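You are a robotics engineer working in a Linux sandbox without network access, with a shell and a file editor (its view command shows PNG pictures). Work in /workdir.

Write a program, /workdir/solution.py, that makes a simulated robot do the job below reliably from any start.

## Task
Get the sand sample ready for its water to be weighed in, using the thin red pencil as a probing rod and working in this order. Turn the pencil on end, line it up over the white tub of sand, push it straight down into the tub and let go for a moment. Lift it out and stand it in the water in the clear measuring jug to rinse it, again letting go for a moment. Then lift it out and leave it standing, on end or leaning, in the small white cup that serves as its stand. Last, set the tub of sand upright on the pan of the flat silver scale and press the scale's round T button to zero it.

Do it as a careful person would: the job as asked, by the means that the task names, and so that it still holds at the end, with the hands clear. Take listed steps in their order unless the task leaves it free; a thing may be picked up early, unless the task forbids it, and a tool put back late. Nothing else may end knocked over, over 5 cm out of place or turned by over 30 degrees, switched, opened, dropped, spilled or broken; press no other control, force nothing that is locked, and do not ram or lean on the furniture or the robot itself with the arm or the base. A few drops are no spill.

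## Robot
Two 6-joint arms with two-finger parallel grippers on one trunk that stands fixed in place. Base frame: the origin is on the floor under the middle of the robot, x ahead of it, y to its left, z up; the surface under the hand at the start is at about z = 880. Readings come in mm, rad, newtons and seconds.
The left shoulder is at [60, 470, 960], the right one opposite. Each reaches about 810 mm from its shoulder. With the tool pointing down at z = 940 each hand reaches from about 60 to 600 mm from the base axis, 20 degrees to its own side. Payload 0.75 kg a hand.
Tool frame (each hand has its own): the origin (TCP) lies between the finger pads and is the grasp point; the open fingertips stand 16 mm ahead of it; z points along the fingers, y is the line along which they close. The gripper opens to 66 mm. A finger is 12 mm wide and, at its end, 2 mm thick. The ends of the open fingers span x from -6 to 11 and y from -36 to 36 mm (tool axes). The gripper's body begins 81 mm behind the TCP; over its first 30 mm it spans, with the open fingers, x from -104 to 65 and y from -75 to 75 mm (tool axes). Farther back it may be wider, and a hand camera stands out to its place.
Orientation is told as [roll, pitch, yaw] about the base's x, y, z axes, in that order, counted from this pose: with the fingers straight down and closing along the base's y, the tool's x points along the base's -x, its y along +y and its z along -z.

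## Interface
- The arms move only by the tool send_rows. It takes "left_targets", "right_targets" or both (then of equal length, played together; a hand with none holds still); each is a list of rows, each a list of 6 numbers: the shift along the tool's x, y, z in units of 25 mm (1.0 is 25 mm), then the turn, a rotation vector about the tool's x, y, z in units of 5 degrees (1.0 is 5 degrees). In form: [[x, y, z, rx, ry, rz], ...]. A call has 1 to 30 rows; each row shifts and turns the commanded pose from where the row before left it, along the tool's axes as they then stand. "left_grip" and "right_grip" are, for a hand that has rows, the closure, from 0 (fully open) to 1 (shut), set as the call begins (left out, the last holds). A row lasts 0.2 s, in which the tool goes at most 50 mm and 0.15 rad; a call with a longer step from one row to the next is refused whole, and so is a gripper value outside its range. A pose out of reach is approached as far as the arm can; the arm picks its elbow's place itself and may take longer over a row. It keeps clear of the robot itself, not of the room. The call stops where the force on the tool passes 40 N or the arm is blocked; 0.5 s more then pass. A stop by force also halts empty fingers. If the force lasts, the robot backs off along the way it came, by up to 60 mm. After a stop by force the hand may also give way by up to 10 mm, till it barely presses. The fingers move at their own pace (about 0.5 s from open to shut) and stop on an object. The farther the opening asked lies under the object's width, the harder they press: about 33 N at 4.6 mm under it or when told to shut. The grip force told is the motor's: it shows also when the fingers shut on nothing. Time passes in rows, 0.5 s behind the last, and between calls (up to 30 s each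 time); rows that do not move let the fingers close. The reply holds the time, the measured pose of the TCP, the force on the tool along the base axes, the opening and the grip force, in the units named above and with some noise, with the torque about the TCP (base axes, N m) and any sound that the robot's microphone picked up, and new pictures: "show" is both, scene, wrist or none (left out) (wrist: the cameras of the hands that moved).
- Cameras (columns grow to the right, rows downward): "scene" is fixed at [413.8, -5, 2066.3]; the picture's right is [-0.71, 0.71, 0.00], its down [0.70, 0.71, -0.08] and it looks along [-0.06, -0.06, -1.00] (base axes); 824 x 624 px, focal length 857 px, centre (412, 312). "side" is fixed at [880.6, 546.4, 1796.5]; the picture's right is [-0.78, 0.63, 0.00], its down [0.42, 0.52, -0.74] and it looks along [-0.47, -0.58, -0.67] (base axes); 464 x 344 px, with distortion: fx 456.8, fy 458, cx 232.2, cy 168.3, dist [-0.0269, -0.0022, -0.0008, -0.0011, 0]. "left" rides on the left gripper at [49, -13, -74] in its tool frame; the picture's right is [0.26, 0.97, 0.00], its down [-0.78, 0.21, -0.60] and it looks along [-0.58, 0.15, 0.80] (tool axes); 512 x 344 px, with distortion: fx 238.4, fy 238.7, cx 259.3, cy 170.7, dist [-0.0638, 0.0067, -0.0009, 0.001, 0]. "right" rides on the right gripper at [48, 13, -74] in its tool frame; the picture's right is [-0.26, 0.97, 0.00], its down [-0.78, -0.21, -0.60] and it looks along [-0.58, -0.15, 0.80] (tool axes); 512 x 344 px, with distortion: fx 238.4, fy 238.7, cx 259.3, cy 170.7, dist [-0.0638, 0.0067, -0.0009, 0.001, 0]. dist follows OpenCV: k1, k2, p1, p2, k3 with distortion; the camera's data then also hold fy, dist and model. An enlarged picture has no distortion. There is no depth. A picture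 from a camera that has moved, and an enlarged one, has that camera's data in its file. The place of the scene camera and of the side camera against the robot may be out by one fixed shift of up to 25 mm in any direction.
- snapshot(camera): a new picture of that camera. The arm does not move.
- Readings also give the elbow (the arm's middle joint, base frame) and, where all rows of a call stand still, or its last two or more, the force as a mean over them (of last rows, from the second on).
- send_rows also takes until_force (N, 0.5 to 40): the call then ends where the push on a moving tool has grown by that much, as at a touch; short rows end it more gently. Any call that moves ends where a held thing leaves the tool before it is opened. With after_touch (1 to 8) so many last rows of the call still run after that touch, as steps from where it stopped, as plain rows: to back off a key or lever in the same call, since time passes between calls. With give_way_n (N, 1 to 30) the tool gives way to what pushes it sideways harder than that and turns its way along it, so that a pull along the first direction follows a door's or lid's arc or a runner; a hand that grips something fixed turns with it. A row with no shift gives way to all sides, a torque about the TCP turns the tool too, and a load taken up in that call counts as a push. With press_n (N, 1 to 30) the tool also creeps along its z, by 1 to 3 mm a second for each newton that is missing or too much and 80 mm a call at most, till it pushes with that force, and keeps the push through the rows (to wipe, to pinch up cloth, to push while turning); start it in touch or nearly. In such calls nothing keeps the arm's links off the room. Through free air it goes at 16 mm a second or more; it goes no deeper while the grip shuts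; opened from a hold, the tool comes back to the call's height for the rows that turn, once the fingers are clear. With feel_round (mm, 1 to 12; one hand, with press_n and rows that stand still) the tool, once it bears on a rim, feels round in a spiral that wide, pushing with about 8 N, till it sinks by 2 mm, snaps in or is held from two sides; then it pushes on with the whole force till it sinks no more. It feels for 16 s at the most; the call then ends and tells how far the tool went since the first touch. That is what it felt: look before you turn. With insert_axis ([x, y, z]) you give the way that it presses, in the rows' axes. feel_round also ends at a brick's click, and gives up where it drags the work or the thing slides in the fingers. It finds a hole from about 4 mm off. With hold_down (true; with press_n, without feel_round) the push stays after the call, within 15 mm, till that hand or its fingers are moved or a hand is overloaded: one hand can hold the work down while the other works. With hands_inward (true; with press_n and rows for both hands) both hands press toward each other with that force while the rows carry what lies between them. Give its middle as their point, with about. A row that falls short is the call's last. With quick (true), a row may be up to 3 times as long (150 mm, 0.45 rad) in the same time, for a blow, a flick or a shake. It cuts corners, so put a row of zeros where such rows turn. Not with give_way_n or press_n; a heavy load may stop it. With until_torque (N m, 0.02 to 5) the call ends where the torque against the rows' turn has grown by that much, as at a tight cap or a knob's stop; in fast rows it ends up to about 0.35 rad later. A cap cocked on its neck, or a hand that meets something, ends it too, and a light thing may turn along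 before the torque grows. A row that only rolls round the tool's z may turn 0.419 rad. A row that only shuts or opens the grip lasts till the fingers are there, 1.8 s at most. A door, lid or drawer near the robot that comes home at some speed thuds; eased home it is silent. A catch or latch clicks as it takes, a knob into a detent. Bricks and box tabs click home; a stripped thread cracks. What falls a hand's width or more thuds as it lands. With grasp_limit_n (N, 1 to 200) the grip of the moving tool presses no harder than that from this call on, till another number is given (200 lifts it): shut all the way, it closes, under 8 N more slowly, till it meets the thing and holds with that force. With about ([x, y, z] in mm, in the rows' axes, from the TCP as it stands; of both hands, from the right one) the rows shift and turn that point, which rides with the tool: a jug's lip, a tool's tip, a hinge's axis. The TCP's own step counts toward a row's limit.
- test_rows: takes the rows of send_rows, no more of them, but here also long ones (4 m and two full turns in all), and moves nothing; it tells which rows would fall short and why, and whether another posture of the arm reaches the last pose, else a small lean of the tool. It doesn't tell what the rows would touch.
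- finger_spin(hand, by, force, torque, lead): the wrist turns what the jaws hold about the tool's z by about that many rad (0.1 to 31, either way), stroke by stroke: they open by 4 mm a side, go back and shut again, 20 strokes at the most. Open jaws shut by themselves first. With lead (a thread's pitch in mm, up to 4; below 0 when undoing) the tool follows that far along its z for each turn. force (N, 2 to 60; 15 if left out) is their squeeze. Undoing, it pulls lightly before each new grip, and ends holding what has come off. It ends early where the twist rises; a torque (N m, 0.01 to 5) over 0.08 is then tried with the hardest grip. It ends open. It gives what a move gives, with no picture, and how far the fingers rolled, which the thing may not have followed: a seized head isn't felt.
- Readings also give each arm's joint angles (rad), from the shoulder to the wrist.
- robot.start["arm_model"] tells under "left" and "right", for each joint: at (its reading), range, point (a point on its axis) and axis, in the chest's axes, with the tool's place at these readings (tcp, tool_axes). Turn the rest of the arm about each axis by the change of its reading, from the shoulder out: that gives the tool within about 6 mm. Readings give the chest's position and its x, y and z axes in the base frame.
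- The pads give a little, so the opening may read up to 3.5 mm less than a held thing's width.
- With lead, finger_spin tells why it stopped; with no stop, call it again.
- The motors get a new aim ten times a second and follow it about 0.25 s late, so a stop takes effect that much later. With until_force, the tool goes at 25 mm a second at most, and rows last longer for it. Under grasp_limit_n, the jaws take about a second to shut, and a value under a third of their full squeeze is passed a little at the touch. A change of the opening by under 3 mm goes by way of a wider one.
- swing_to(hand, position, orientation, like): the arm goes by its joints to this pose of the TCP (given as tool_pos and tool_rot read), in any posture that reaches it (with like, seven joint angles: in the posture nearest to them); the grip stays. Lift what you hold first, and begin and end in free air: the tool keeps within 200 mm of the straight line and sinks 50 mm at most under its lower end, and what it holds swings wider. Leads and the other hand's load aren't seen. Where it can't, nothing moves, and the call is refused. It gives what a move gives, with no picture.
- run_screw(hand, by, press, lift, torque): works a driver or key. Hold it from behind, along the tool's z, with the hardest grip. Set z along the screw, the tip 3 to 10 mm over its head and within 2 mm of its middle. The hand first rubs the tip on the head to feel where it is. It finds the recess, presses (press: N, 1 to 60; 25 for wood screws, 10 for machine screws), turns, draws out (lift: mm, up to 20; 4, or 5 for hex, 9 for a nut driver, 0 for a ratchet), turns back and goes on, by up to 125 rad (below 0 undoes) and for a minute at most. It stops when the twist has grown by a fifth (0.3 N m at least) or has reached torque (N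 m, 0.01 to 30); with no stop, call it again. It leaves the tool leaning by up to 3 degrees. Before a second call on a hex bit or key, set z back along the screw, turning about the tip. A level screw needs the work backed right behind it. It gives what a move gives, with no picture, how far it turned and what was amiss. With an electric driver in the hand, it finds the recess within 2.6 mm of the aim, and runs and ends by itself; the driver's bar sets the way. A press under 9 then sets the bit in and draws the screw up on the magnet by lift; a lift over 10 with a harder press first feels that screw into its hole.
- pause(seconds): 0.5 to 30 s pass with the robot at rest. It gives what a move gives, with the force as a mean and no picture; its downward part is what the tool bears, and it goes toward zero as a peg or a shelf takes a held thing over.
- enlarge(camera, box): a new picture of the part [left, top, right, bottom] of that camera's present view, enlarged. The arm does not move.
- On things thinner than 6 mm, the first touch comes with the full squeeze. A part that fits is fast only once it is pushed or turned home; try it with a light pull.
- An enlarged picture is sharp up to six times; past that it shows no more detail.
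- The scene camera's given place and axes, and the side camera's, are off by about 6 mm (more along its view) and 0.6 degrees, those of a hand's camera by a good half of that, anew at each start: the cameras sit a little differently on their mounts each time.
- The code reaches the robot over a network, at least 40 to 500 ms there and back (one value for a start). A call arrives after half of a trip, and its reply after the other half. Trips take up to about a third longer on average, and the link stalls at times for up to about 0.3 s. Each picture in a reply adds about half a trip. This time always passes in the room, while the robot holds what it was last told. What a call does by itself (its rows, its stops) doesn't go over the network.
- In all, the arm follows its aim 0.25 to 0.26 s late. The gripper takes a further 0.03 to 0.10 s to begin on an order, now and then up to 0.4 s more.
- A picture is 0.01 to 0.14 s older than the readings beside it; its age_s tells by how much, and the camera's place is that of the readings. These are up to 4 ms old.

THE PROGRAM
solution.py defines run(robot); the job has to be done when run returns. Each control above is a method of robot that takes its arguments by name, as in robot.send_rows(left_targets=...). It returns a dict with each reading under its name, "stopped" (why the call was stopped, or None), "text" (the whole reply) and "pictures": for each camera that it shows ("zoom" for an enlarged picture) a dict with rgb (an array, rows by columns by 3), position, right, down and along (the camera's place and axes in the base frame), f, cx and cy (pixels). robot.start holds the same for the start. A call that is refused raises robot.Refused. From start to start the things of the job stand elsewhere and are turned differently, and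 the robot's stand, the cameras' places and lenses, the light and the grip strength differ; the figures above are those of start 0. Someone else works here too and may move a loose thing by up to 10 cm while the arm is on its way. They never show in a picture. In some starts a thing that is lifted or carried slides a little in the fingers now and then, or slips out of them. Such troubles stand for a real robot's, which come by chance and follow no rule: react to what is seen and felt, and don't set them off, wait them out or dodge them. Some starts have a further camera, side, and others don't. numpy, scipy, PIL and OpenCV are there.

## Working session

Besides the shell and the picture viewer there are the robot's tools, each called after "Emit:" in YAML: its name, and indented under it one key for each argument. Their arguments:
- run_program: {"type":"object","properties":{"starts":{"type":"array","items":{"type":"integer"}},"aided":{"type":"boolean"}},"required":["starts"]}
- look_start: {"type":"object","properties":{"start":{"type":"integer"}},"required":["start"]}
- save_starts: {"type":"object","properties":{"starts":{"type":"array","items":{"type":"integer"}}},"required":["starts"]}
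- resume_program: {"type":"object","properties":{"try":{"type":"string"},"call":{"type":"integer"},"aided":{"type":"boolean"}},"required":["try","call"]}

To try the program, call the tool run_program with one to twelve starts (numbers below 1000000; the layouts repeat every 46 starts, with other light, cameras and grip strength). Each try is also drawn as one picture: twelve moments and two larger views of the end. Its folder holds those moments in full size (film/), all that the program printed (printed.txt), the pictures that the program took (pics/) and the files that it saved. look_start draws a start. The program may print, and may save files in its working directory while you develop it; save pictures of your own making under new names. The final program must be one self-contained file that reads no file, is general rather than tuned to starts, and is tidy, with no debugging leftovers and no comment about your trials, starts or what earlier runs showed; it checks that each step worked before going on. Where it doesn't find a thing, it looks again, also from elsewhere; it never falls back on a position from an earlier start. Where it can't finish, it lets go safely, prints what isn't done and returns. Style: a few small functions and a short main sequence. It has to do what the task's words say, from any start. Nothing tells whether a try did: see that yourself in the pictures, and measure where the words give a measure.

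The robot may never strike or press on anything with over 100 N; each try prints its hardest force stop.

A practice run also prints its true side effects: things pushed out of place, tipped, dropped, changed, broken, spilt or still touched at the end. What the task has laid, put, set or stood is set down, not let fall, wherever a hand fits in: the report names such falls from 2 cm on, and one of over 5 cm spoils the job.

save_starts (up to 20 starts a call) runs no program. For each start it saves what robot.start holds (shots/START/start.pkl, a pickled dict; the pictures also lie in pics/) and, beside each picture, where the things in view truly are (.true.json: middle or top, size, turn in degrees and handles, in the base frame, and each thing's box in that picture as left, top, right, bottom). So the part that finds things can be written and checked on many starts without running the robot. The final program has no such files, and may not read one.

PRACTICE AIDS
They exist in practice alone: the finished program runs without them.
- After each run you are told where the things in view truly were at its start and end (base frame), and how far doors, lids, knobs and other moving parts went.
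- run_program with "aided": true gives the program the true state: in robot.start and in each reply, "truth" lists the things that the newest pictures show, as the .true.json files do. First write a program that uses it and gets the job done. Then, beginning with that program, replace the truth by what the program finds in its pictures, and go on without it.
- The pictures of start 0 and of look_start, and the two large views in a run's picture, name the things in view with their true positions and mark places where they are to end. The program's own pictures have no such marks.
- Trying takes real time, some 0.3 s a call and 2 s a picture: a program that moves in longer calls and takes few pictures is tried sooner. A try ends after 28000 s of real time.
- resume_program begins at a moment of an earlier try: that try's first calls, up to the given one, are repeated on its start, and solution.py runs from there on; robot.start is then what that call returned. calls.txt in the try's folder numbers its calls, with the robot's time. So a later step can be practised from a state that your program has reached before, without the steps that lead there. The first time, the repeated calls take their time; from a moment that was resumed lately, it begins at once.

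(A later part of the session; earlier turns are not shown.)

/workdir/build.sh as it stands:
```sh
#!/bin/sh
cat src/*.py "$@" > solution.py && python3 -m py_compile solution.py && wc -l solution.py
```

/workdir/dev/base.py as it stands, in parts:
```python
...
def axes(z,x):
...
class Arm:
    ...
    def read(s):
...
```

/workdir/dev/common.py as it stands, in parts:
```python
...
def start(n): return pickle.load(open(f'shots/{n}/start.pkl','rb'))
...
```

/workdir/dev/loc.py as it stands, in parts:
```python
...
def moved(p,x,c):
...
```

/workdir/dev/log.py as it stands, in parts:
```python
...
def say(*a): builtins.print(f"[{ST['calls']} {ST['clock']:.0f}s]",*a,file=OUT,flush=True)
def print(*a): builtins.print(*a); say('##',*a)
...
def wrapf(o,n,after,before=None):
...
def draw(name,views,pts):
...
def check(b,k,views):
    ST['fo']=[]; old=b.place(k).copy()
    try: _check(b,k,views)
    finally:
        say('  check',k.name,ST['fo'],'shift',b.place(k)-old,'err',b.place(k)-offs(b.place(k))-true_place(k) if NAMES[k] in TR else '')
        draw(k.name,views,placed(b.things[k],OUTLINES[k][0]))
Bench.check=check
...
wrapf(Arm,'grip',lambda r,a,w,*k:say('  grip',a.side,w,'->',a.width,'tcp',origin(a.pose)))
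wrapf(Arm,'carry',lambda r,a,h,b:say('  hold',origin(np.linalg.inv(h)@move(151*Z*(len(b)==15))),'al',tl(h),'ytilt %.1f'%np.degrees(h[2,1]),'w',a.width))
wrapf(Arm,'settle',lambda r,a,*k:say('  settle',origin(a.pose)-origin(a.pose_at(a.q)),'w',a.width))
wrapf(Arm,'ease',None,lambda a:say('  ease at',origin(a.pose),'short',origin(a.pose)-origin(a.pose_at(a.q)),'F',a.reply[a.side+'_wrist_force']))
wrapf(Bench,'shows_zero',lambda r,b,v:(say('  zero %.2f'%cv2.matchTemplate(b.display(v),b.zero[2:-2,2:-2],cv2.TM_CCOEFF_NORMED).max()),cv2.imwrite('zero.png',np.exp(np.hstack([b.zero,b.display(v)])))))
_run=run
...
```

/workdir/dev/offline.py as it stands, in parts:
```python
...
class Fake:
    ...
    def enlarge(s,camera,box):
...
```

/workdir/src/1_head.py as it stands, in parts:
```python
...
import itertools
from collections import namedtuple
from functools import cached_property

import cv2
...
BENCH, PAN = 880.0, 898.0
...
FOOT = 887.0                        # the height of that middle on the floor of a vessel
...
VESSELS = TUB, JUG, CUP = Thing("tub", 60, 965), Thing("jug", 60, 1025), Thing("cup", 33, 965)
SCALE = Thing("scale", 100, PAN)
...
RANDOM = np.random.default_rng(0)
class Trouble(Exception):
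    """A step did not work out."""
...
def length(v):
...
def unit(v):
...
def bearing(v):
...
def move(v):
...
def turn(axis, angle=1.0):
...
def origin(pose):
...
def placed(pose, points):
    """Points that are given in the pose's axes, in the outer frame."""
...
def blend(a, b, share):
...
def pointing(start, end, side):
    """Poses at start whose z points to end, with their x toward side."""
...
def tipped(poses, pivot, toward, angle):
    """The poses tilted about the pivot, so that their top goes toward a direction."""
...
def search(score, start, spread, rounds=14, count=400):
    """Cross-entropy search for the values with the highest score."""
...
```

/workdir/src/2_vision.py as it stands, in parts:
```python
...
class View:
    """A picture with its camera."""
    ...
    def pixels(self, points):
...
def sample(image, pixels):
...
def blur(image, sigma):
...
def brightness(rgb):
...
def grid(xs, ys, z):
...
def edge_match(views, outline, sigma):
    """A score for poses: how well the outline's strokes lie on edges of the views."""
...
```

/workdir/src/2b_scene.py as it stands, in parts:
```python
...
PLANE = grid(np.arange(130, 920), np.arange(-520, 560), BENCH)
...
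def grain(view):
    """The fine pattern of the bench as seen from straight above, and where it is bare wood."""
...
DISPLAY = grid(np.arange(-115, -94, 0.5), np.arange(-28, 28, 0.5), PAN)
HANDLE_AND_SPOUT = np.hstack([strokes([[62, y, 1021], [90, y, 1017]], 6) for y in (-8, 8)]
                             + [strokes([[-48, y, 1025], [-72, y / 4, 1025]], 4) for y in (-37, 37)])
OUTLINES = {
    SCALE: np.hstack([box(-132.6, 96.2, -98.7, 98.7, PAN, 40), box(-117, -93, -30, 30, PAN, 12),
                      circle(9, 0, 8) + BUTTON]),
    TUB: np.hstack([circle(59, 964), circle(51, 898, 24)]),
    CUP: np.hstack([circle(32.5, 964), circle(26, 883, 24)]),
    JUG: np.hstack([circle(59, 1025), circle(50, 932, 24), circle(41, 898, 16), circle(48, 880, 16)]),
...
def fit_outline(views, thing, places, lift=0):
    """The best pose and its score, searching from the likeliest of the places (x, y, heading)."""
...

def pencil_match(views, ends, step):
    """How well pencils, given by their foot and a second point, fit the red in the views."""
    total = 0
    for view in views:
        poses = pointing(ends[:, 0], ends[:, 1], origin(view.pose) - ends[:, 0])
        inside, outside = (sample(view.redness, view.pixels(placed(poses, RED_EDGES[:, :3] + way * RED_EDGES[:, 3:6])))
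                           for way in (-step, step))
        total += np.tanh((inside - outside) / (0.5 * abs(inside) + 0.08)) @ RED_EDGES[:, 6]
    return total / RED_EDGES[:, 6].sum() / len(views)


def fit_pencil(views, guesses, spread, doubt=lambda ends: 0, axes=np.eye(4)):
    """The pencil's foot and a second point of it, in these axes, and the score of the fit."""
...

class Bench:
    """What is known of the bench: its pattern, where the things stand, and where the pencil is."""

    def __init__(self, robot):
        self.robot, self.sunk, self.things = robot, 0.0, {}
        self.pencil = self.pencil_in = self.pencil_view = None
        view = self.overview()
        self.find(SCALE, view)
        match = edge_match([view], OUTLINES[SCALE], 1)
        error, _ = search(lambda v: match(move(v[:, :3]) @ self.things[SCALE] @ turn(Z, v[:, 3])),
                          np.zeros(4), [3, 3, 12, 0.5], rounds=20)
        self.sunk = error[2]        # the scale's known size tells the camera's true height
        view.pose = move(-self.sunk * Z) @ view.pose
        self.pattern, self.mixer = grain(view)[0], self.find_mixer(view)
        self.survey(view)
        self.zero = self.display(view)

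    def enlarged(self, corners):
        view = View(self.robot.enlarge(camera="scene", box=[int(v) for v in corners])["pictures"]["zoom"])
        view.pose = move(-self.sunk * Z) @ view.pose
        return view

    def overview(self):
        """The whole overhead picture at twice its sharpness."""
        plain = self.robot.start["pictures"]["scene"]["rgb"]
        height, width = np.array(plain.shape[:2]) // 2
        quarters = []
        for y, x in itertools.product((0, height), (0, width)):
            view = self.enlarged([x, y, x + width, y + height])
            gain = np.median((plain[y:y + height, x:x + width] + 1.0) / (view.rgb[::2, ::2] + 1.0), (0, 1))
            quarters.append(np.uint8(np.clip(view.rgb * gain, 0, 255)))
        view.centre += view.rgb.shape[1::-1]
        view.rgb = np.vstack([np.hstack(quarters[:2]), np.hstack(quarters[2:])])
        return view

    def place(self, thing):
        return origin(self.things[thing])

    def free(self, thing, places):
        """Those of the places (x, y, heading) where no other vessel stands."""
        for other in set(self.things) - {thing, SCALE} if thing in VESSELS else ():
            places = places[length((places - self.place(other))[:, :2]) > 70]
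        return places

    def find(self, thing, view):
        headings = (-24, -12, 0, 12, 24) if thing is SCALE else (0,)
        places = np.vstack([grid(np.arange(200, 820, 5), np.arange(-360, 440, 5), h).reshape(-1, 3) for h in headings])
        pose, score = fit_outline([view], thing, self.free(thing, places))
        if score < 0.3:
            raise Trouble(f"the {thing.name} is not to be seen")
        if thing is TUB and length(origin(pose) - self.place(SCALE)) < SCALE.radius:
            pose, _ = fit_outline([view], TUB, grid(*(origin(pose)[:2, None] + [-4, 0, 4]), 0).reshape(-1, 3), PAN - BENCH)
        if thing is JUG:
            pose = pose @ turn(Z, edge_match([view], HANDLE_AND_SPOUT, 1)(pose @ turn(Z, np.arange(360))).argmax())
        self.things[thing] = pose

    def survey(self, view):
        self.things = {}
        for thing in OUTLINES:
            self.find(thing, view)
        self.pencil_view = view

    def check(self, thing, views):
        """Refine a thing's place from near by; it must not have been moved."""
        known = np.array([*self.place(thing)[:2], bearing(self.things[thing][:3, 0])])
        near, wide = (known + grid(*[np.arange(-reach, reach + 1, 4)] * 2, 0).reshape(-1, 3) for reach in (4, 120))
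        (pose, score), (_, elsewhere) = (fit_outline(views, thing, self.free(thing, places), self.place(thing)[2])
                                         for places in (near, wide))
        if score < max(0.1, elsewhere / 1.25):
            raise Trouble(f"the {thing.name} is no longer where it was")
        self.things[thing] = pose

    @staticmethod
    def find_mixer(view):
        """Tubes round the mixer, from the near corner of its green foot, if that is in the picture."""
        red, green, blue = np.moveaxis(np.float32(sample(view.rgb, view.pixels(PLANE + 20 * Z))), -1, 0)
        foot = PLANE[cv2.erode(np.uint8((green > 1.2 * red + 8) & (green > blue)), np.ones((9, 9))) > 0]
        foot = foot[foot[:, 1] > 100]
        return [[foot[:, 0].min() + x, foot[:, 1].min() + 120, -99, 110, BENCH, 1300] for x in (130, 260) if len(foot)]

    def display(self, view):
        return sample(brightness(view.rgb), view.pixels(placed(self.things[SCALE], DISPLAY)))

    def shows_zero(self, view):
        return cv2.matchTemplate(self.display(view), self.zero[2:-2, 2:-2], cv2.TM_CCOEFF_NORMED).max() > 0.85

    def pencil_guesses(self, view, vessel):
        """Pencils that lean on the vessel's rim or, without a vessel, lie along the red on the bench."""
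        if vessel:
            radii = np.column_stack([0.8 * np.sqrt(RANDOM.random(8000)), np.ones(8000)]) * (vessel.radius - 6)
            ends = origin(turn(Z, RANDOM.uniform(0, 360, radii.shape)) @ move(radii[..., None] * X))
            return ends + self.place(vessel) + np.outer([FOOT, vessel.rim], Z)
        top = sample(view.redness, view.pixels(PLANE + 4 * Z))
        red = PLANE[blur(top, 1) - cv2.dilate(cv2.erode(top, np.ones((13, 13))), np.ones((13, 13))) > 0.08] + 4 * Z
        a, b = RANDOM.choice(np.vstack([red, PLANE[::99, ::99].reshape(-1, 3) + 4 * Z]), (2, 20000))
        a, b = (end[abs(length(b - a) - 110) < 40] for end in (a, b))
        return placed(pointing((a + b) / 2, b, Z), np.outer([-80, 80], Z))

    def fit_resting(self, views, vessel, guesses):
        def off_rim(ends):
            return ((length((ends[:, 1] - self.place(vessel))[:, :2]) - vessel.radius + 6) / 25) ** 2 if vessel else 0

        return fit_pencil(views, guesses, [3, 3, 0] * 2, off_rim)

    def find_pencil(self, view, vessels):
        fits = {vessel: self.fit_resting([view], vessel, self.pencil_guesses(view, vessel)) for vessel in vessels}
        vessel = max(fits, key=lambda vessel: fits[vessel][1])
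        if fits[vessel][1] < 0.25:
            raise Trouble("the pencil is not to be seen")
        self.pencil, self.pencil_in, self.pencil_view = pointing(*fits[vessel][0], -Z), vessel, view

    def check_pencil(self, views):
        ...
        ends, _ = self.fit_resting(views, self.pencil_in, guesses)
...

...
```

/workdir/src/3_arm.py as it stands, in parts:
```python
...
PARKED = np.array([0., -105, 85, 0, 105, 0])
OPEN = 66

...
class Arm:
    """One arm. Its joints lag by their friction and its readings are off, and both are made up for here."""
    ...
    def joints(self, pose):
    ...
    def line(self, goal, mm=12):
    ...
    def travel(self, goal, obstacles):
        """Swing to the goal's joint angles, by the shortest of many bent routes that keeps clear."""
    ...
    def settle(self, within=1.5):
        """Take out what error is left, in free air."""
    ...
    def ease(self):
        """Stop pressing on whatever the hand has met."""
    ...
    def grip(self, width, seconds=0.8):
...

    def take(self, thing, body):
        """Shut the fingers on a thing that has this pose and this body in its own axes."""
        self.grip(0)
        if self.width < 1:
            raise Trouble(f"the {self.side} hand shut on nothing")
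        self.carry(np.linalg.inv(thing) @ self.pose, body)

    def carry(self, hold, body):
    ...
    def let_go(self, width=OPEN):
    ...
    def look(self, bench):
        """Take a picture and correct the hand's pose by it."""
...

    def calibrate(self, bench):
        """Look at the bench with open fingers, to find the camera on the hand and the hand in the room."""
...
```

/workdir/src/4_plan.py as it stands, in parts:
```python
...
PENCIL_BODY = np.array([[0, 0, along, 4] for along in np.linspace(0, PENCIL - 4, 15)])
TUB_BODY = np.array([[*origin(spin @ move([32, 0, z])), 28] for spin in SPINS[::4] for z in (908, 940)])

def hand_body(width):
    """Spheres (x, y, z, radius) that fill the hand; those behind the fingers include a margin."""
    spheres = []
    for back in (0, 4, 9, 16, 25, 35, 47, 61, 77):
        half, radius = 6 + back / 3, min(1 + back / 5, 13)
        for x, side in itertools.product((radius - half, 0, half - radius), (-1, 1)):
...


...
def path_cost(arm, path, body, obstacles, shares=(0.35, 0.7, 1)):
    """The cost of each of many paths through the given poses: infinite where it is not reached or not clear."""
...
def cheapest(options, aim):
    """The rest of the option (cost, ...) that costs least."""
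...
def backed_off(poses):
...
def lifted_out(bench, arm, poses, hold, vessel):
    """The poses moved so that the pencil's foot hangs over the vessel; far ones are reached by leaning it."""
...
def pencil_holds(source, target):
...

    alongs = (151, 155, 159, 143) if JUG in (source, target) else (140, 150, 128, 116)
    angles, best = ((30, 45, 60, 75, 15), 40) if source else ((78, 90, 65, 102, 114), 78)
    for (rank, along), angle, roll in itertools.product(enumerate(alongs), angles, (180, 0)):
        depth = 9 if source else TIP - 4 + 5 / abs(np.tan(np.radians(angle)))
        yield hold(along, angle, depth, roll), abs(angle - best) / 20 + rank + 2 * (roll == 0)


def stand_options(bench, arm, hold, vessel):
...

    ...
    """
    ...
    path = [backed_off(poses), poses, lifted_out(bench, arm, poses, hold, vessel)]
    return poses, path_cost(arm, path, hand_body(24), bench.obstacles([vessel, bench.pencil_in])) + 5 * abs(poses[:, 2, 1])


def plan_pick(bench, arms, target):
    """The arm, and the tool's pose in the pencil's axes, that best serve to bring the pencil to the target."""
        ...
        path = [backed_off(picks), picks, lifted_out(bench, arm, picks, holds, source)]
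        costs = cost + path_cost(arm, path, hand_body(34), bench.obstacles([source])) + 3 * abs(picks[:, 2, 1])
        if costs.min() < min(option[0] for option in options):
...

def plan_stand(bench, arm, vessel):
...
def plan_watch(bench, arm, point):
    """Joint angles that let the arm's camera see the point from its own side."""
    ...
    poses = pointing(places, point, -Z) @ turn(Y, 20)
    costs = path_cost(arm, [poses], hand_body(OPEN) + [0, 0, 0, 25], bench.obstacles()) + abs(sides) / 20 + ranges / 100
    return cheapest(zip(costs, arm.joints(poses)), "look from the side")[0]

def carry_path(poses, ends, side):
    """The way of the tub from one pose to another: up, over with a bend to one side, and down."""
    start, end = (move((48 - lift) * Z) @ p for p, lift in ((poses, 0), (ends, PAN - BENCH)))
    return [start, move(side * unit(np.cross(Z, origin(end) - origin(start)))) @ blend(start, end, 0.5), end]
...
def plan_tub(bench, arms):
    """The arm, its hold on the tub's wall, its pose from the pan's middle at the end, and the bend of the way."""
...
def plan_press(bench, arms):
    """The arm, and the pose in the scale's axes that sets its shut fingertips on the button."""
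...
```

View /workdir/dev/a.png

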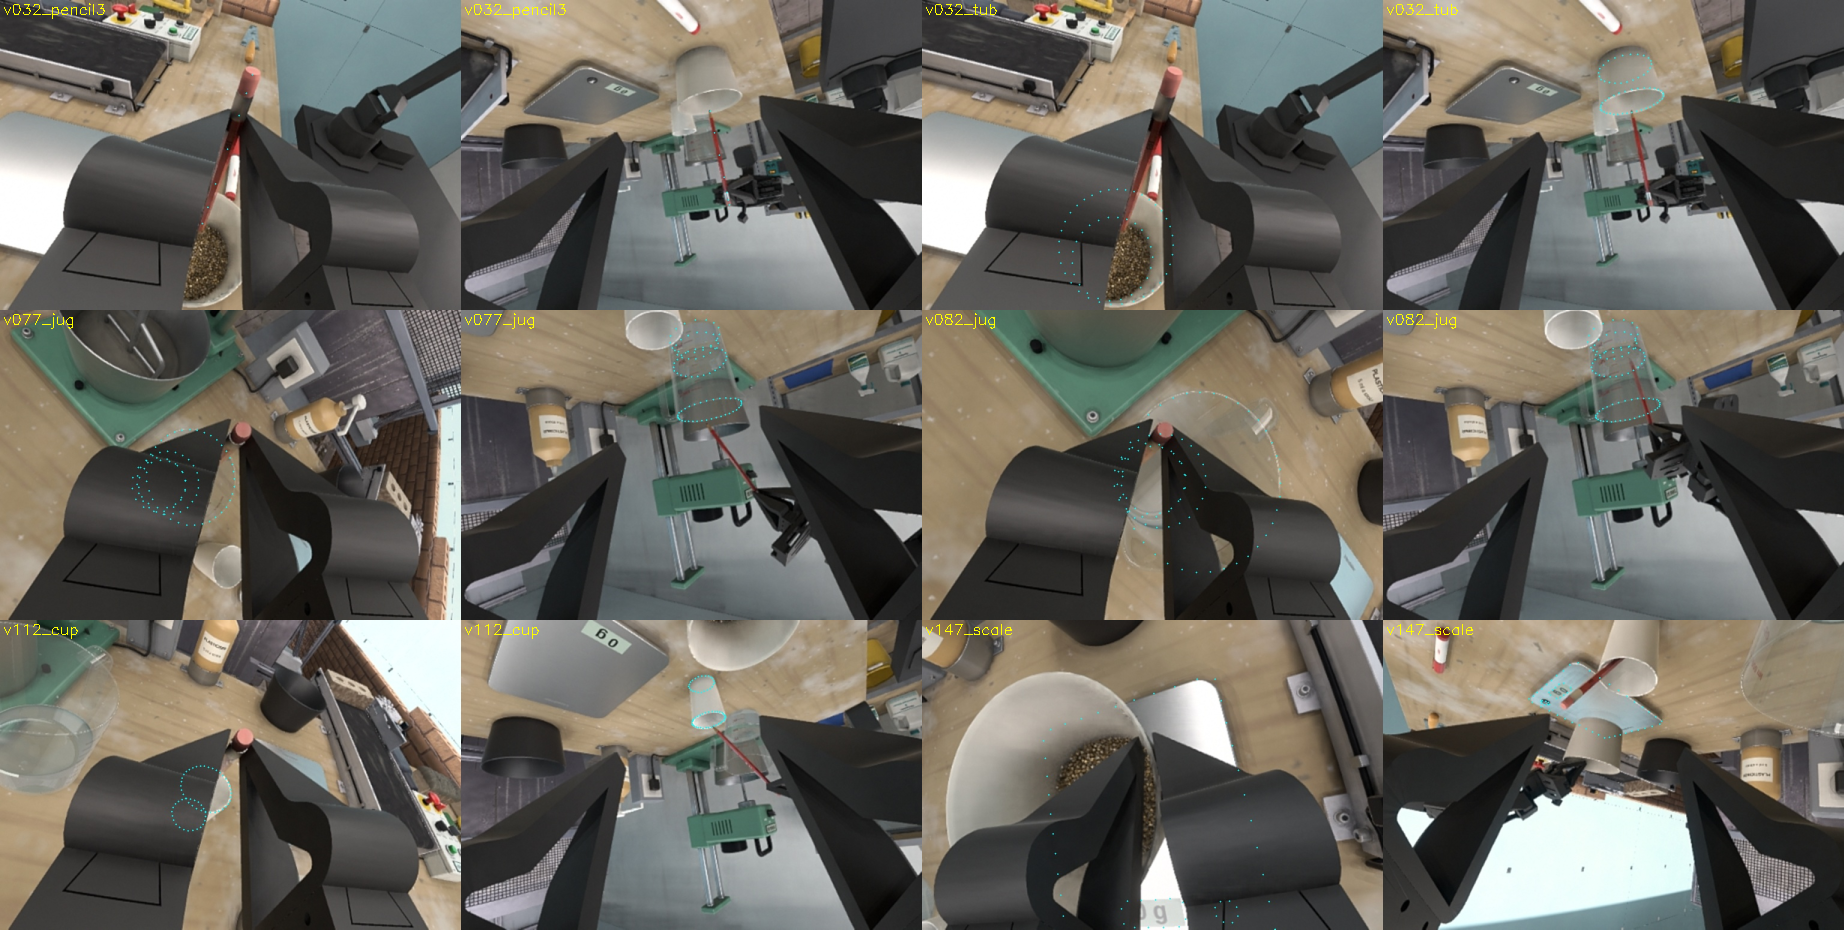

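```bash
cd /workdir
python3 - <<'EOF'
p=open('src/2b_scene.py').read()
a=p.index("class Bench:")
p=p[:a]+'''class Bench:
    """What is known of the bench: its pattern, where the things stand, and where the pencil is."""

    def __init__(self, robot):
        self.robot, self.sunk, self.things = robot, 0.0, {}
        self.pencil, self.pencil_in, self.pencil_views = None, None, []
        view = self.overview()
        match, scale = edge_match([view], OUTLINES[SCALE], 1), self.find(SCALE, [view], [])
        error, _ = search(lambda v: match(move(v[:, :3]) @ scale @ turn(Z, v[:, 3])), np.zeros(4), [3, 3, 12, 0.5], 20)
        self.sunk = error[2]        # the scale's known size tells the camera's true height
        view.pose = move(-self.sunk * Z) @ view.pose
        self.pattern, self.mixer, self.zero = grain(view)[0], find_mixer(view), display(view, scale)

    def closeup(self, point):
        """The quarter of the overhead picture round a point or a pixel, at twice its sharpness."""
        plain = View(self.robot.start["pictures"]["scene"])
        size = np.array(plain.rgb.shape[1::-1]) // 2
        x, y = corner = np.int32(np.clip((plain.pixels(point) if len(point) == 3 else point) - size / 2, 0, size))
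        view = View(self.robot.enlarge(camera="scene", box=[*corner.tolist(), *(corner + size).tolist()])["pictures"]["zoom"])
        gain = np.median((plain.rgb[y:y + size[1], x:x + size[0]] + 1.0) / (view.rgb[::2, ::2] + 1.0), (0, 1))
        view.rgb, view.pose = np.uint8(np.clip(view.rgb * gain, 0, 255)), move(-self.sunk * Z) @ view.pose
        return view

    def overview(self):
        quarters = [[self.closeup(np.array([x, y])) for x in (0, 9999)] for y in (0, 9999)]
        view = quarters[0][0]
        view.rgb = np.vstack([np.hstack([quarter.rgb for quarter in row]) for row in quarters])
        return view

    def place(self, thing):
        return origin(self.things[thing])

    def fit(self, thing, views, places, others, lift=0):
        """The thing's best pose and its score, from those of the places where none of the others stands."""
        for other in set(others) - {thing, SCALE} if thing in VESSELS else ():
            places = places[length((places - self.place(other))[:, :2]) > 70]
        pose, score = fit_outline(views, thing, places, lift)
        if thing is JUG:
            pose = pose @ turn(Z, edge_match(views, HANDLE_AND_SPOUT, 1)(pose @ turn(Z, np.arange(360))).argmax())
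        return pose, score

    def find(self, thing, views, others):
        headings = (-24, -12, 0, 12, 24) if thing is SCALE else (0,)
        places = np.vstack([grid(np.arange(200, 820, 5), np.arange(-360, 440, 5), h).reshape(-1, 3) for h in headings])
        pose, score = self.fit(thing, views, places, others)
        if score < 0.3 / len(views):
            raise Trouble(f"the {thing.name} is not to be seen")
        if thing is TUB and length(origin(pose) - self.place(SCALE)) < SCALE.radius:
            pose, _ = self.fit(TUB, views, around(pose, 4), others, PAN - BENCH)
        return pose

    def survey(self, views):
        for count, thing in enumerate(OUTLINES):
            self.things[thing] = self.find(thing, views, list(OUTLINES)[:count])

    def check(self, thing, views):
        """Refine a thing's place from near by; it must not have been moved."""
        views, known = views + [self.closeup(self.place(thing) + thing.rim * Z)], self.things[thing]
        (pose, score), (_, elsewhere) = (self.fit(thing, views, around(known, reach), self.things, known[2, 3])
                                         for reach in (4, 120))
        if score < max(0.1, elsewhere / 1.25):
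            raise Trouble(f"the {thing.name} is no longer where it was")
        self.things[thing] = pose

    def shows_zero(self):
        shown = display(self.closeup(self.place(SCALE) + PAN * Z), self.things[SCALE])
        return cv2.matchTemplate(shown, self.zero[2:-2, 2:-2], cv2.TM_CCOEFF_NORMED).max() > 0.85

    def pencil_guesses(self, view, vessel):
        """Pencils that lean on the vessel's rim or, without a vessel, lie along the red on the bench."""
        if vessel:
            radii = np.column_stack([0.8 * np.sqrt(RANDOM.random(8000)), np.ones(8000)]) * (vessel.radius - 6)
            ends = origin(turn(Z, RANDOM.uniform(0, 360, radii.shape)) @ move(radii[..., None] * X))
            return ends + self.place(vessel) + np.outer([FOOT, vessel.rim], Z)
        top = sample(view.redness, view.pixels(PLANE + 4 * Z))
        red = PLANE[blur(top, 1) - cv2.dilate(cv2.erode(top, np.ones((13, 13))), np.ones((13, 13))) > 0.08] + 4 * Z
        a, b = RANDOM.choice(np.vstack([red, PLANE[::99, ::99].reshape(-1, 3) + 4 * Z]), (2, 20000))
        a, b = (end[abs(length(b - a) - 110) < 40] for end in (a, b))
        return placed(pointing((a + b) / 2, b, Z), np.outer([-80, 80], Z))

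    def fit_resting(self, views, vessel, guesses):
        def off_rim(ends):
            return ((length((ends[:, 1] - self.place(vessel))[:, :2]) - vessel.radius + 6) / 25) ** 2 if vessel else 0

        return fit_pencil(views, guesses, [3, 3, 0] * 2, off_rim)

    def find_pencil(self, views, vessels):
        fits = {vessel: self.fit_resting(views, vessel, self.pencil_guesses(views[0], vessel)) for vessel in vessels}
        vessel = max(fits, key=lambda vessel: fits[vessel][1])
        if fits[vessel][1] < 0.25:
            raise Trouble("the pencil is not to be seen")
        self.pencil, self.pencil_in, self.pencil_views = pointing(*fits[vessel][0], -Z), vessel, views

    def check_pencil(self, view):
        """Refine the pencil's pose by a new view from near by; it must not have been moved."""
        reach = (self.pencil_in.rim - self.pencil[2, 3]) / self.pencil[2, 2] if self.pencil_in else 160
        guesses = placed(self.pencil, np.outer([0, reach], Z)) + RANDOM.normal(size=(2000, 2, 3)) * [4, 4, 0]
        self.pencil_views = self.pencil_views + [view]
        ends, _ = self.fit_resting(self.pencil_views, self.pencil_in, guesses)
        if pencil_match([view], ends[None], 2.5)[0] < 0.2:
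            raise Trouble("the pencil is no longer where it was")
        self.pencil = pointing(*ends, self.pencil[:3, 0])

    def obstacles(self, handled=(), carried=None):
        """Upright tubes (x, y, inner and outer radius, bottom, top); things not being handled get a margin."""
        tubes = list(self.mixer)
        for thing, pose in self.things.items():
            margin, (x, y, lift) = 0 if thing in handled else 4, origin(pose)
            if thing in VESSELS and thing is not carried:
                tubes.append([x, y, thing.radius - 3 - margin, thing.radius + margin, BENCH, thing.rim + lift + margin])
            if thing is JUG:
                tubes += [[x, y, -99, 13, BENCH, 1023] for x, y, _ in placed(pose, np.outer([-60, 73, 90], X))]
            if thing is SCALE and margin:
                corners = placed(pose, grid([-75, 40], [-42, 42], 0).reshape(-1, 3))
                tubes += [[x, y, -99, 72, BENCH, PAN + 3] for x, y, _ in corners]
        if self.pencil_in not in (None, *handled):
            tubes += [[x, y, -99, 14, BENCH, z + 10] for x, y, z in placed(self.pencil, np.outer([115, 140, 165], Z))]
        return tubes


'''
p=p.replace('''def pencil_match(''','''def around(pose, reach):
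    """Places (x, y, heading) on a grid round the pose."""
    offsets = np.arange(-reach, reach + 1, 4)
    return grid(pose[0, 3] + offsets, pose[1, 3] + offsets, bearing(pose[:3, 0])).reshape(-1, 3)


def find_mixer(view):
    """Tubes round the mixer, from the near corner of its green foot, if that is in the picture."""
    red, green, blue = np.moveaxis(np.float32(sample(view.rgb, view.pixels(PLANE + 20 * Z))), -1, 0)
    foot = PLANE[cv2.erode(np.uint8((green > 1.2 * red + 8) & (green > blue)), np.ones((9, 9))) > 0]
    foot = foot[foot[:, 1] > 100]
    return [[foot[:, 0].min() + x, foot[:, 1].min() + 120, -99, 110, BENCH, 1300] for x in (130, 260) if len(foot)]


def display(view, scale):
    return sample(brightness(view.rgb), view.pixels(placed(scale, DISPLAY)))


def pencil_match(''',1)
open('src/2b_scene.py','w').write(p)

p=open('src/4_plan.py').read()
p=p.replace('''def hand_body(width):
    """Spheres (x, y, z, radius) that fill the hand; those behind the fingers include a margin."""
    spheres = []
    for back in (0, 4, 9, 16, 25, 35, 47, 61, 77):
''','''def hand_body(*widths):
    """Spheres (x, y, z, radius) that fill the hand, with the fingers at each of these openings."""
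    spheres = []
    for width, back in itertools.product(widths, (0, 4, 9, 16, 25, 35, 47, 61, 77)):
''')
p=p.replace("path_cost(arm, path, hand_body(24), bench.obstacles([vessel, bench.pencil_in]))","path_cost(arm, path, hand_body(6, 18, AJAR), bench.obstacles([vessel, bench.pencil_in]))")
p=p.replace("path_cost(arm, path, hand_body(34), bench.obstacles([source]))","path_cost(arm, path, hand_body(6, 18, AJAR), bench.obstacles([source]))")
p=p.replace("depth = 9 if source","depth = 11 if source").replace("(151, 155, 159, 143)","(152, 155, 158, 143)")
p=p.replace('''    costs = path_cost(arm, [poses], hand_body(OPEN) + [0, 0, 0, 25], bench.obstacles()) + abs(sides) / 20 + ranges / 100
    return cheapest(zip(costs, arm.joints(poses)), "look from the side")[0]''','''    costs = path_cost(arm, [poses], hand_body(OPEN) + [0, 0, 0, 35], bench.obstacles()) + abs(sides) / 20 + ranges / 100
    return cheapest(zip(costs, arm.joints(poses)), "look from the side")[0]''')
p=p.replace("move((48 - lift) * Z)","move((CARRY - lift) * Z)").replace("SPINS = ","CARRY = 42                          # how high over the bench the tub is carried\nSPINS = ",1)
open('src/4_plan.py','w').write(p)

p=open('src/3_arm.py').read()
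p=p.replace("OPEN = 66","OPEN, AJAR = 66, 30")
p=p.replace('''    def take(self, thing, body):
        """Shut the fingers on a thing that has this pose and this body in its own axes."""
        self.grip(0)
        if self.width < 1:
            raise Trouble(f"the {self.side} hand shut on nothing")
''','''    def take(self, thing, body, thickness):
        """Shut the fingers on a thing that has this pose and this body in its own axes."""
        self.grip(0)
        if not 1 < self.width < thickness:
            raise Trouble(f"the {self.side} hand shut to {self.width} mm")
''')
open('src/3_arm.py','w').write(p)
EOF
cat > src/5_job.py <<'EOF'
# ---------------------------------------------------------------- the job

def park(bench, arms):
    for arm in arms:
        arm.travel(PARKED, bench.obstacles())


def watch(bench, helper, thing):
    """A picture of the thing from the side, taken by the free hand."""
    helper.travel(plan_watch(bench, helper, bench.place(thing) + thing.rim * Z), bench.obstacles())
    return helper.look(bench)


def take_pencil(bench, arms, target):
    arm, hold = plan_pick(bench, arms, target)
    park(bench, set(arms) - {arm})
    arm.travel(arm.joints(backed_off(bench.pencil @ hold)), bench.obstacles())
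    bench.check_pencil(arm.look(bench))
    arm.grip(AJAR, 0.2)
    arm.line(blend(backed_off(bench.pencil @ hold), bench.pencil @ hold, 0.65))
    arm.settle()
    bench.check_pencil(arm.look(bench))
    if bench.pencil_in:
        arm.line(bench.pencil @ hold, 5)
        arm.settle(1)
    else:
        arm.line(move(-4 * Z) @ bench.pencil @ hold, 5)
        arm.ease()
    arm.take(bench.pencil, PENCIL_BODY, 8)
    source, bench.pencil_in = bench.pencil_in, None
    arm.line(lifted_out(bench, arm, arm.pose, arm.hold, source))


def check_hold(bench, arm, helper, vessel):
    """See where the vessel is and how the pencil now sits in the fingers."""
    views = [arm.look(bench), watch(bench, helper, vessel)]
    if arm.width < 1:
        raise Trouble("the pencil has slipped out")
    known = placed(np.linalg.inv(arm.hold), np.outer([0, 150], Z)) * [1, 0, 1]
    guesses = known + RANDOM.normal(size=(4000, 2, 3)) * [[40, 0, 40], [5, 0, 5]] * RANDOM.random((4000, 1, 1))
    guesses[:, 0] = guesses[:, 1] + 150 * unit(guesses[:, 0] - guesses[:, 1])
    ends, score = fit_pencil(views, guesses, [4, 2, 4, 2, 1, 2], lambda e: (e[:, 1, 1] / 15) ** 2, arm.pose)
    if score < 0.15:
        raise Trouble("the pencil is not to be seen in the hand")
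    arm.carry(np.linalg.inv(pointing(*ends, arm.hold[0, :3])), PENCIL_BODY)
    bench.check(vessel, views)


def stand_pencil(bench, arm, helper, vessel):
    """Lower the pencil to the vessel's floor, lean it, let go and see that it stands."""
    def nearly_upright(goal, lift):
        pencil = goal @ np.linalg.inv(arm.hold)
        return move(lift * Z) @ tipped(goal, origin(pencil), pencil[:3, 2], -4)

    for first in (True, False):
        goal = plan_stand(bench, arm, vessel)
        over = lifted_out(bench, arm, nearly_upright(goal, 0), arm.hold, vessel)
        arm.travel(arm.joints(over), bench.obstacles([vessel]))
        arm.settle(3)
        if first:
            check_hold(bench, arm, helper, vessel)
    arm.line(nearly_upright(goal, 16))
    if vessel is JUG:
        stand = move(-bench.place(JUG)) @ goal @ np.linalg.inv(arm.hold)
        check_hold(bench, arm, helper, JUG)
        goal = move(bench.place(JUG)) @ stand @ arm.hold
    arm.line(nearly_upright(goal, 10))
    arm.settle()
    arm.line(nearly_upright(goal, -1), 4)
    arm.line(move(-Z) @ goal, 4)
    arm.ease()
    arm.let_go(OPEN if vessel is TUB else AJAR)
    arm.line(over if vessel is TUB else backed_off(arm.pose), 25)
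    arm.grip(OPEN, 4 if vessel is TUB else 1)
    views = [watch(bench, helper, vessel)]
    park(bench, [helper, arm])
    bench.find_pencil(views + [bench.closeup(bench.place(vessel) + vessel.rim * Z)], [vessel])


def move_pencil(bench, arms, vessel):
    if all(arm.hold is None for arm in arms):
        if bench.pencil_in is vessel:
            return
        take_pencil(bench, arms, vessel)
    arm, helper = sorted(arms, key=lambda arm: arm.hold is None)
    stand_pencil(bench, arm, helper, vessel)


def set_down(arm, pose):
    arm.line(move(15 * Z) @ pose)
    arm.settle(3)
    arm.line(move(-8 * Z) @ pose, 4)
    arm.ease()
    arm.let_go(44)
    arm.line(move(45 * Z) @ pose)
    arm.let_go()


def tub_on_pan(bench):
    return length((bench.place(TUB) - bench.place(SCALE))[:2]) < 36


def move_tub(bench, arms):
    if tub_on_pan(bench):
        return
    arm, hold, final, side = plan_tub(bench, arms)
    helper, = set(arms) - {arm}
    arm.travel(arm.joints(move(bench.place(TUB) + 45 * Z) @ hold), bench.obstacles())
    bench.check(TUB, [arm.look(bench), watch(bench, helper, TUB)])
    park(bench, [helper])
    pick = move(bench.place(TUB)) @ hold
    arm.grip(44, 0.2)
    arm.line(move(35 * Z) @ pick)
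    arm.settle()
    arm.line(pick, 8)
    arm.take(move(bench.place(TUB)), TUB_BODY, 14)
    for pose in carry_path(pick, move(bench.place(SCALE) + (PAN - BENCH) * Z) @ final, side):
        arm.line(pose)
        arm.settle(4)
    bench.check(SCALE, [arm.look(bench)])
    set_down(arm, move(bench.place(SCALE) + (PAN - BENCH) * Z) @ final)
    bench.things[TUB] = move(bench.place(SCALE) + (PAN - BENCH) * Z)
    look_round(bench, arms)
    if not tub_on_pan(bench):
        raise Trouble("the tub is not on the pan")


def zero_scale(bench, arms):
    arm, press = plan_press(bench, arms)
    arm.travel(arm.joints(move(50 * Z) @ bench.things[SCALE] @ press), bench.obstacles())
    bench.check(SCALE, [arm.look(bench)])
    press = bench.things[SCALE] @ press
    arm.grip(0)
    arm.line(move(15 * Z) @ press)
    arm.settle()
    arm.line(move(-8 * Z) @ press, 4)
    arm.line(move(50 * Z) @ press, 20)
    arm.let_go()
    park(bench, arms)
    if not bench.shows_zero():
        raise Trouble("the scale does not show zero")


def withdraw(bench, arm):
    """Get the hand clear. It keeps the pencil, but puts the tub back."""
    if arm.hold is None or arm.width < 1:
        if origin(arm.pose)[2] < 1100:
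            arm.let_go(np.clip(arm.width, AJAR, OPEN))
            arm.line(backed_off(arm.pose))
        arm.let_go()
    elif len(arm.load) == len(TUB_BODY):
        arm.line(move(bench.place(TUB) + CARRY * Z) @ arm.hold)
        set_down(arm, move(bench.place(TUB)) @ arm.hold)
    else:
        foot = origin(arm.pose @ np.linalg.inv(arm.hold))
        for vessel in VESSELS:
            if length((foot - bench.place(vessel))[:2]) < vessel.radius and foot[2] < vessel.rim + 10:
                arm.line(lifted_out(bench, arm, arm.pose, arm.hold, vessel))


def look_round(bench, arms):
    """Find all things anew from above or, failing that, with the help of the free hands' cameras."""
    def find_all(views):
        bench.survey(views)
        if len(free) == len(arms):
            bench.find_pencil(views, [None, *VESSELS])

    free = [arm for arm in arms if arm.hold is None]
    park(bench, arms)
    try:
        find_all([bench.overview()])
    except Trouble:
        find_all([arm.scout(bench) for arm in free] + [bench.overview()])


def run(robot):
    arms = [Arm(robot, side) for side in ("left", "right")]
    for arm in arms:
        arm.travel(PARKED, [])
    bench = Bench(robot)
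    for arm in arms:
        arm.calibrate(bench)
    todo = [("probing the sand", move_pencil, TUB), ("rinsing the pencil", move_pencil, JUG),
            ("standing the pencil in its cup", move_pencil, CUP), ("setting the tub on the scale", move_tub),
            ("zeroing the scale", zero_scale)]
    troubles, lost = 0, True
    while todo and troubles < 8:
        name, step, *details = todo[0]
        try:
            if lost:
                for arm in arms:
                    with suppress(Trouble):
                        withdraw(bench, arm)
                look_round(bench, arms)
            lost = False
            step(bench, arms, *details)
            print("Done:", todo.pop(0)[0])
        except Trouble as trouble:
            print(f"While {name}: {trouble}")
            troubles, lost = troubles + 1, True
    if todo:
        print("Not done:", ", ".join(name for name, *_ in todo))
EOF
python3 - <<'EOF'
p=open('src/1_head.py').read()
p=p.replace("from collections import namedtuple\n","from collections import namedtuple\nfrom contextlib import suppress\n")
open('src/1_head.py','w').write(p)
p=open('src/3_arm.py').read()
p=p.replace('''    def calibrate(self, bench):''','''    def scout(self, bench):
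        """A picture of the bench from high up on this arm's side."""
        place = np.array([RANDOM.uniform(300, 400), 0.45 * self.shoulder[1], 1220])
        self.travel(self.joints(pointing(place, np.array([560, 0, BENCH]), -Z) @ turn(Y, 20)), bench.obstacles())
        view = self.look(bench)
        self.travel(PARKED, bench.obstacles())
        return view

    def calibrate(self, bench):''')
open('src/3_arm.py','w').write(p)
p=open('dev/log.py').read()
p=p.replace('''wrapf(Bench,'shows_zero',lambda r,b,v:(say('  zero %.2f'%cv2.matchTemplate(b.display(v),b.zero[2:-2,2:-2],cv2.TM_CCOEFF_NORMED).max()),cv2.imwrite('zero.png',np.exp(np.hstack([b.zero,b.display(v)])))))''','''def a_disp(r,v,s):
    z=ST.setdefault('zero',r); say('  zero %.2f'%cv2.matchTemplate(r,z[2:-2,2:-2],cv2.TM_CCOEFF_NORMED).max()); cv2.imwrite(f"zero{ST['calls']}.png",np.exp(np.hstack([z,r])))
wrapf(G,'display',a_disp)''')
p=p.replace("wrapf(Arm,'carry',lambda r,a,h,b:say('  hold',origin(np.linalg.inv(h)@move(151*Z*(len(b)==15))),","wrapf(Arm,'carry',lambda r,a,h,b:say('  hold',origin(np.linalg.inv(h)@move(151*Z)) if len(b)==15 else origin(h),")
p=p.replace("else '')\n        draw(k.name","else '','yaw %.0f'%bearing(b.things[k][:3,0]))\n        draw(k.name")
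open('dev/log.py','w').write(p)
EOF
(python3 dev/o1.py "range(0,23)" > /tmp/a.txt &  python3 dev/o1.py "range(23,46)" > /tmp/b.txt; wait); cat /tmp/a.txt /tmp/b.txt | cut -d'|' -f1-3
```

```text
0 l al78u s141 t11>81 c3.1 | l al45u s159 t78>56 c4.3 | l al45u s159 t48>72 c4.1 
1 l al78u s141 t11>81 c3.0 | l al45u s159 t77>56 c5.7 | l al45u s159 t46>65 c2.8 
2 l al90d s140 t0>93 c2.9 | l al45u s159 t77>56 c5.0 | l al45u s159 t48>65 c2.5 
3 l al78u s141 t11>81 c2.6 | l al45u s159 t78>57 c4.3 | l al45u s159 t57>64 c3.5 
4 l al78u s141 t11>81 c2.8 | l al45u s159 t77>57 c4.4 | l al45u s159 t57>64 c3.2 
5 l al78u s141 t11>81 c3.0 | l al45u s159 t77>57 c4.3 | l al45u s159 t57>65 c2.5 
6 l al78u s141 t11>81 c2.9 | l al45u s159 t77>57 c4.3 | l al45u s159 t48>64 c3.5 
7 l al78u s141 t11>81 c2.6 | l al45u s159 t77>57 c4.3 | l al45u s159 t57>59 c4.1 
8 l al78u s141 t11>81 c2.6 | l al45u s159 t78>57 c4.6 | l al45u s159 t57>65 c2.4 
9 l al102d s139 t11>105 c3.7 | l al45u s159 t78>44 c6.8 | l al60u s159 t58>80 c2.5 
10 l al90d s140 t0>93 c3.1 | l al45u s159 t77>57 c4.7 | l al45u s159 t57>65 c2.5 
11 l al78u s141 t11>81 c2.7 | l al45u s159 t77>56 c4.8 | l al45u s159 t56>65 c2.6 
12 r al78u s141 t11>74 c2.4 | l al45u s159 t78>50 c5.2 | l al45u s159 t56>65 c2.6 
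13 l al78u s141 t11>81 c2.9 | l al45u s159 t77>54 c5.3 | l al45u s159 t40>65 c2.7 
14 l al78u s141 t11>81 c3.1 | l al45u s159 t77>46 c5.9 | l al45u s159 t46>64 c3.6 
15 l al78u s141 t11>81 c2.5 | l al45u s159 t43>57 c4.3 | l al29u s160 t42>50 c2.8 
16 l al90u s140 t0>93 c2.8 | l al45u s159 t63>57 c4.3 | l al45u s159 t57>65 c2.7 
17 l al78u s141 t11>81 c2.7 | l al45u s159 t49>57 c4.3 | l al45u s159 t57>65 c2.5 
18 l al78u s141 t11>81 c3.0 | l al45u s159 t77>57 c4.3 | l al45u s159 t57>65 c2.5 
19 l al78u s141 t11>81 c2.6 | l al45u s159 t77>50 c4.4 | l al45u s159 t57>65 c2.4 
20 r al78u s141 t11>74 c2.4 | l al45u s159 t77>57 c4.3 | l al29u s160 t42>50 c2.5 
21 l al102d s139 t12>105 c3.8 | l al45u s159 t77>56 c5.1 | l al45u s159 t56>64 c3.5 
22 l al78u s141 t11>81 c3.0 | l al45u s159 t77>50 c5.3 | l al60u s159 t71>79 c3.1 
23 l al78u s141 t11>81 c2.5 | l al45u s159 t43>57 c4.3 | l al45u s159 t57>64 c3.1 
24 l al102d s139 t12>105 c3.6 | l al45u s159 t78>50 c6.5 | l al45u s159 t50>65 c2.5 
25 l al78d s141 t11>81 c2.9 | l al45u s159 t77>57 c4.3 | l al45u s159 t57>65 c2.7 
26 l al78u s141 t11>81 c3.0 | l al45u s159 t77>56 c5.5 | l al45u s159 t54>65 c2.5 
27 l al78u s141 t11>81 c2.8 | l al45u s159 t77>46 c5.0 | l al45u s159 t46>64 c3.1 
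28 l al78u s141 t11>81 c2.7 | l al45u s159 t77>48 c5.1 | l al45u s159 t56>65 c2.4 
29 l al78u s141 t11>81 c3.0 | l al45u s159 t77>57 c4.4 | l al45u s159 t57>65 c2.9 
30 l al90u s140 t0>92 c3.8 | l al45u s159 t78>56 c4.3 | l al45u s159 t44>71 c12.8 
31 l al78d s141 t11>81 c2.7 | l al45u s159 t49>57 c4.3 | l al45u s159 t57>65 c2.5 
32 l al78u s141 t11>81 c2.8 | l al45u s159 t77>57 c4.3 | l al45u s159 t57>65 c2.6 
33 l al78u s141 t11>81 c3.0 | l al45u s159 t77>57 c4.3 | l al45u s159 t44>64 c3.6 
34 r al78u s141 t11>74 c2.5 | l al45u s159 t77>56 c5.2 | l al45u s159 t56>65 c2.5 
35 l al78u s141 t11>81 c3.0 | l al45u s159 t77>57 c4.5 | l al45u s159 t57>64 c3.7 
36 l al78u s141 t11>81 c2.6 | l al45u s159 t78>57 c4.3 | l al29u s160 t42>50 c2.5 
37 l al78u s141 t11>81 c2.7 | l al45u s159 t49>57 c4.3 | l al45u s159 t57>65 c3.1 
38 l al78u s141 t11>81 c5.4 | l al60u s159 t90>71 c5.0 | l al60u s159 t71>79 c3.4 
39 l al78u s141 t11>81 c3.0 | l al45u s159 t77>57 c4.4 | l al45u s159 t57>64 c3.1 
40 l al78u s141 t11>81 c2.8 | l al45u s159 t77>57 c4.3 | l al45u s159 t57>64 c3.1 
41 l al78u s141 t11>81 c3.0 | l al45u s159 t77>53 c5.7 | l al45u s159 t53>65 c2.4 
42 l al78u s141 t11>81 c2.8 | l al45u s159 t77>44 c5.6 | l al45u s159 t44>65 c2.6 
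43 l al102u s149 t11>103 c5.3 | l al45u s159 t77>57 c4.3 | l al45u s159 t44>65 c3.1 
44 l al78u s141 t11>81 c2.9 | l al45u s159 t77>57 c4.3 | l al45u s159 t44>65 c3.0 
45 l al78u s141 t11>81 c2.6 | l al45u s159 t78>51 c5.2 | l al45u s159 t51>65 c2.6 
```

```bash
cd /workdir && LC_ALL=C ./build.sh dev/log.py
```

```text
1092 solution.py
```

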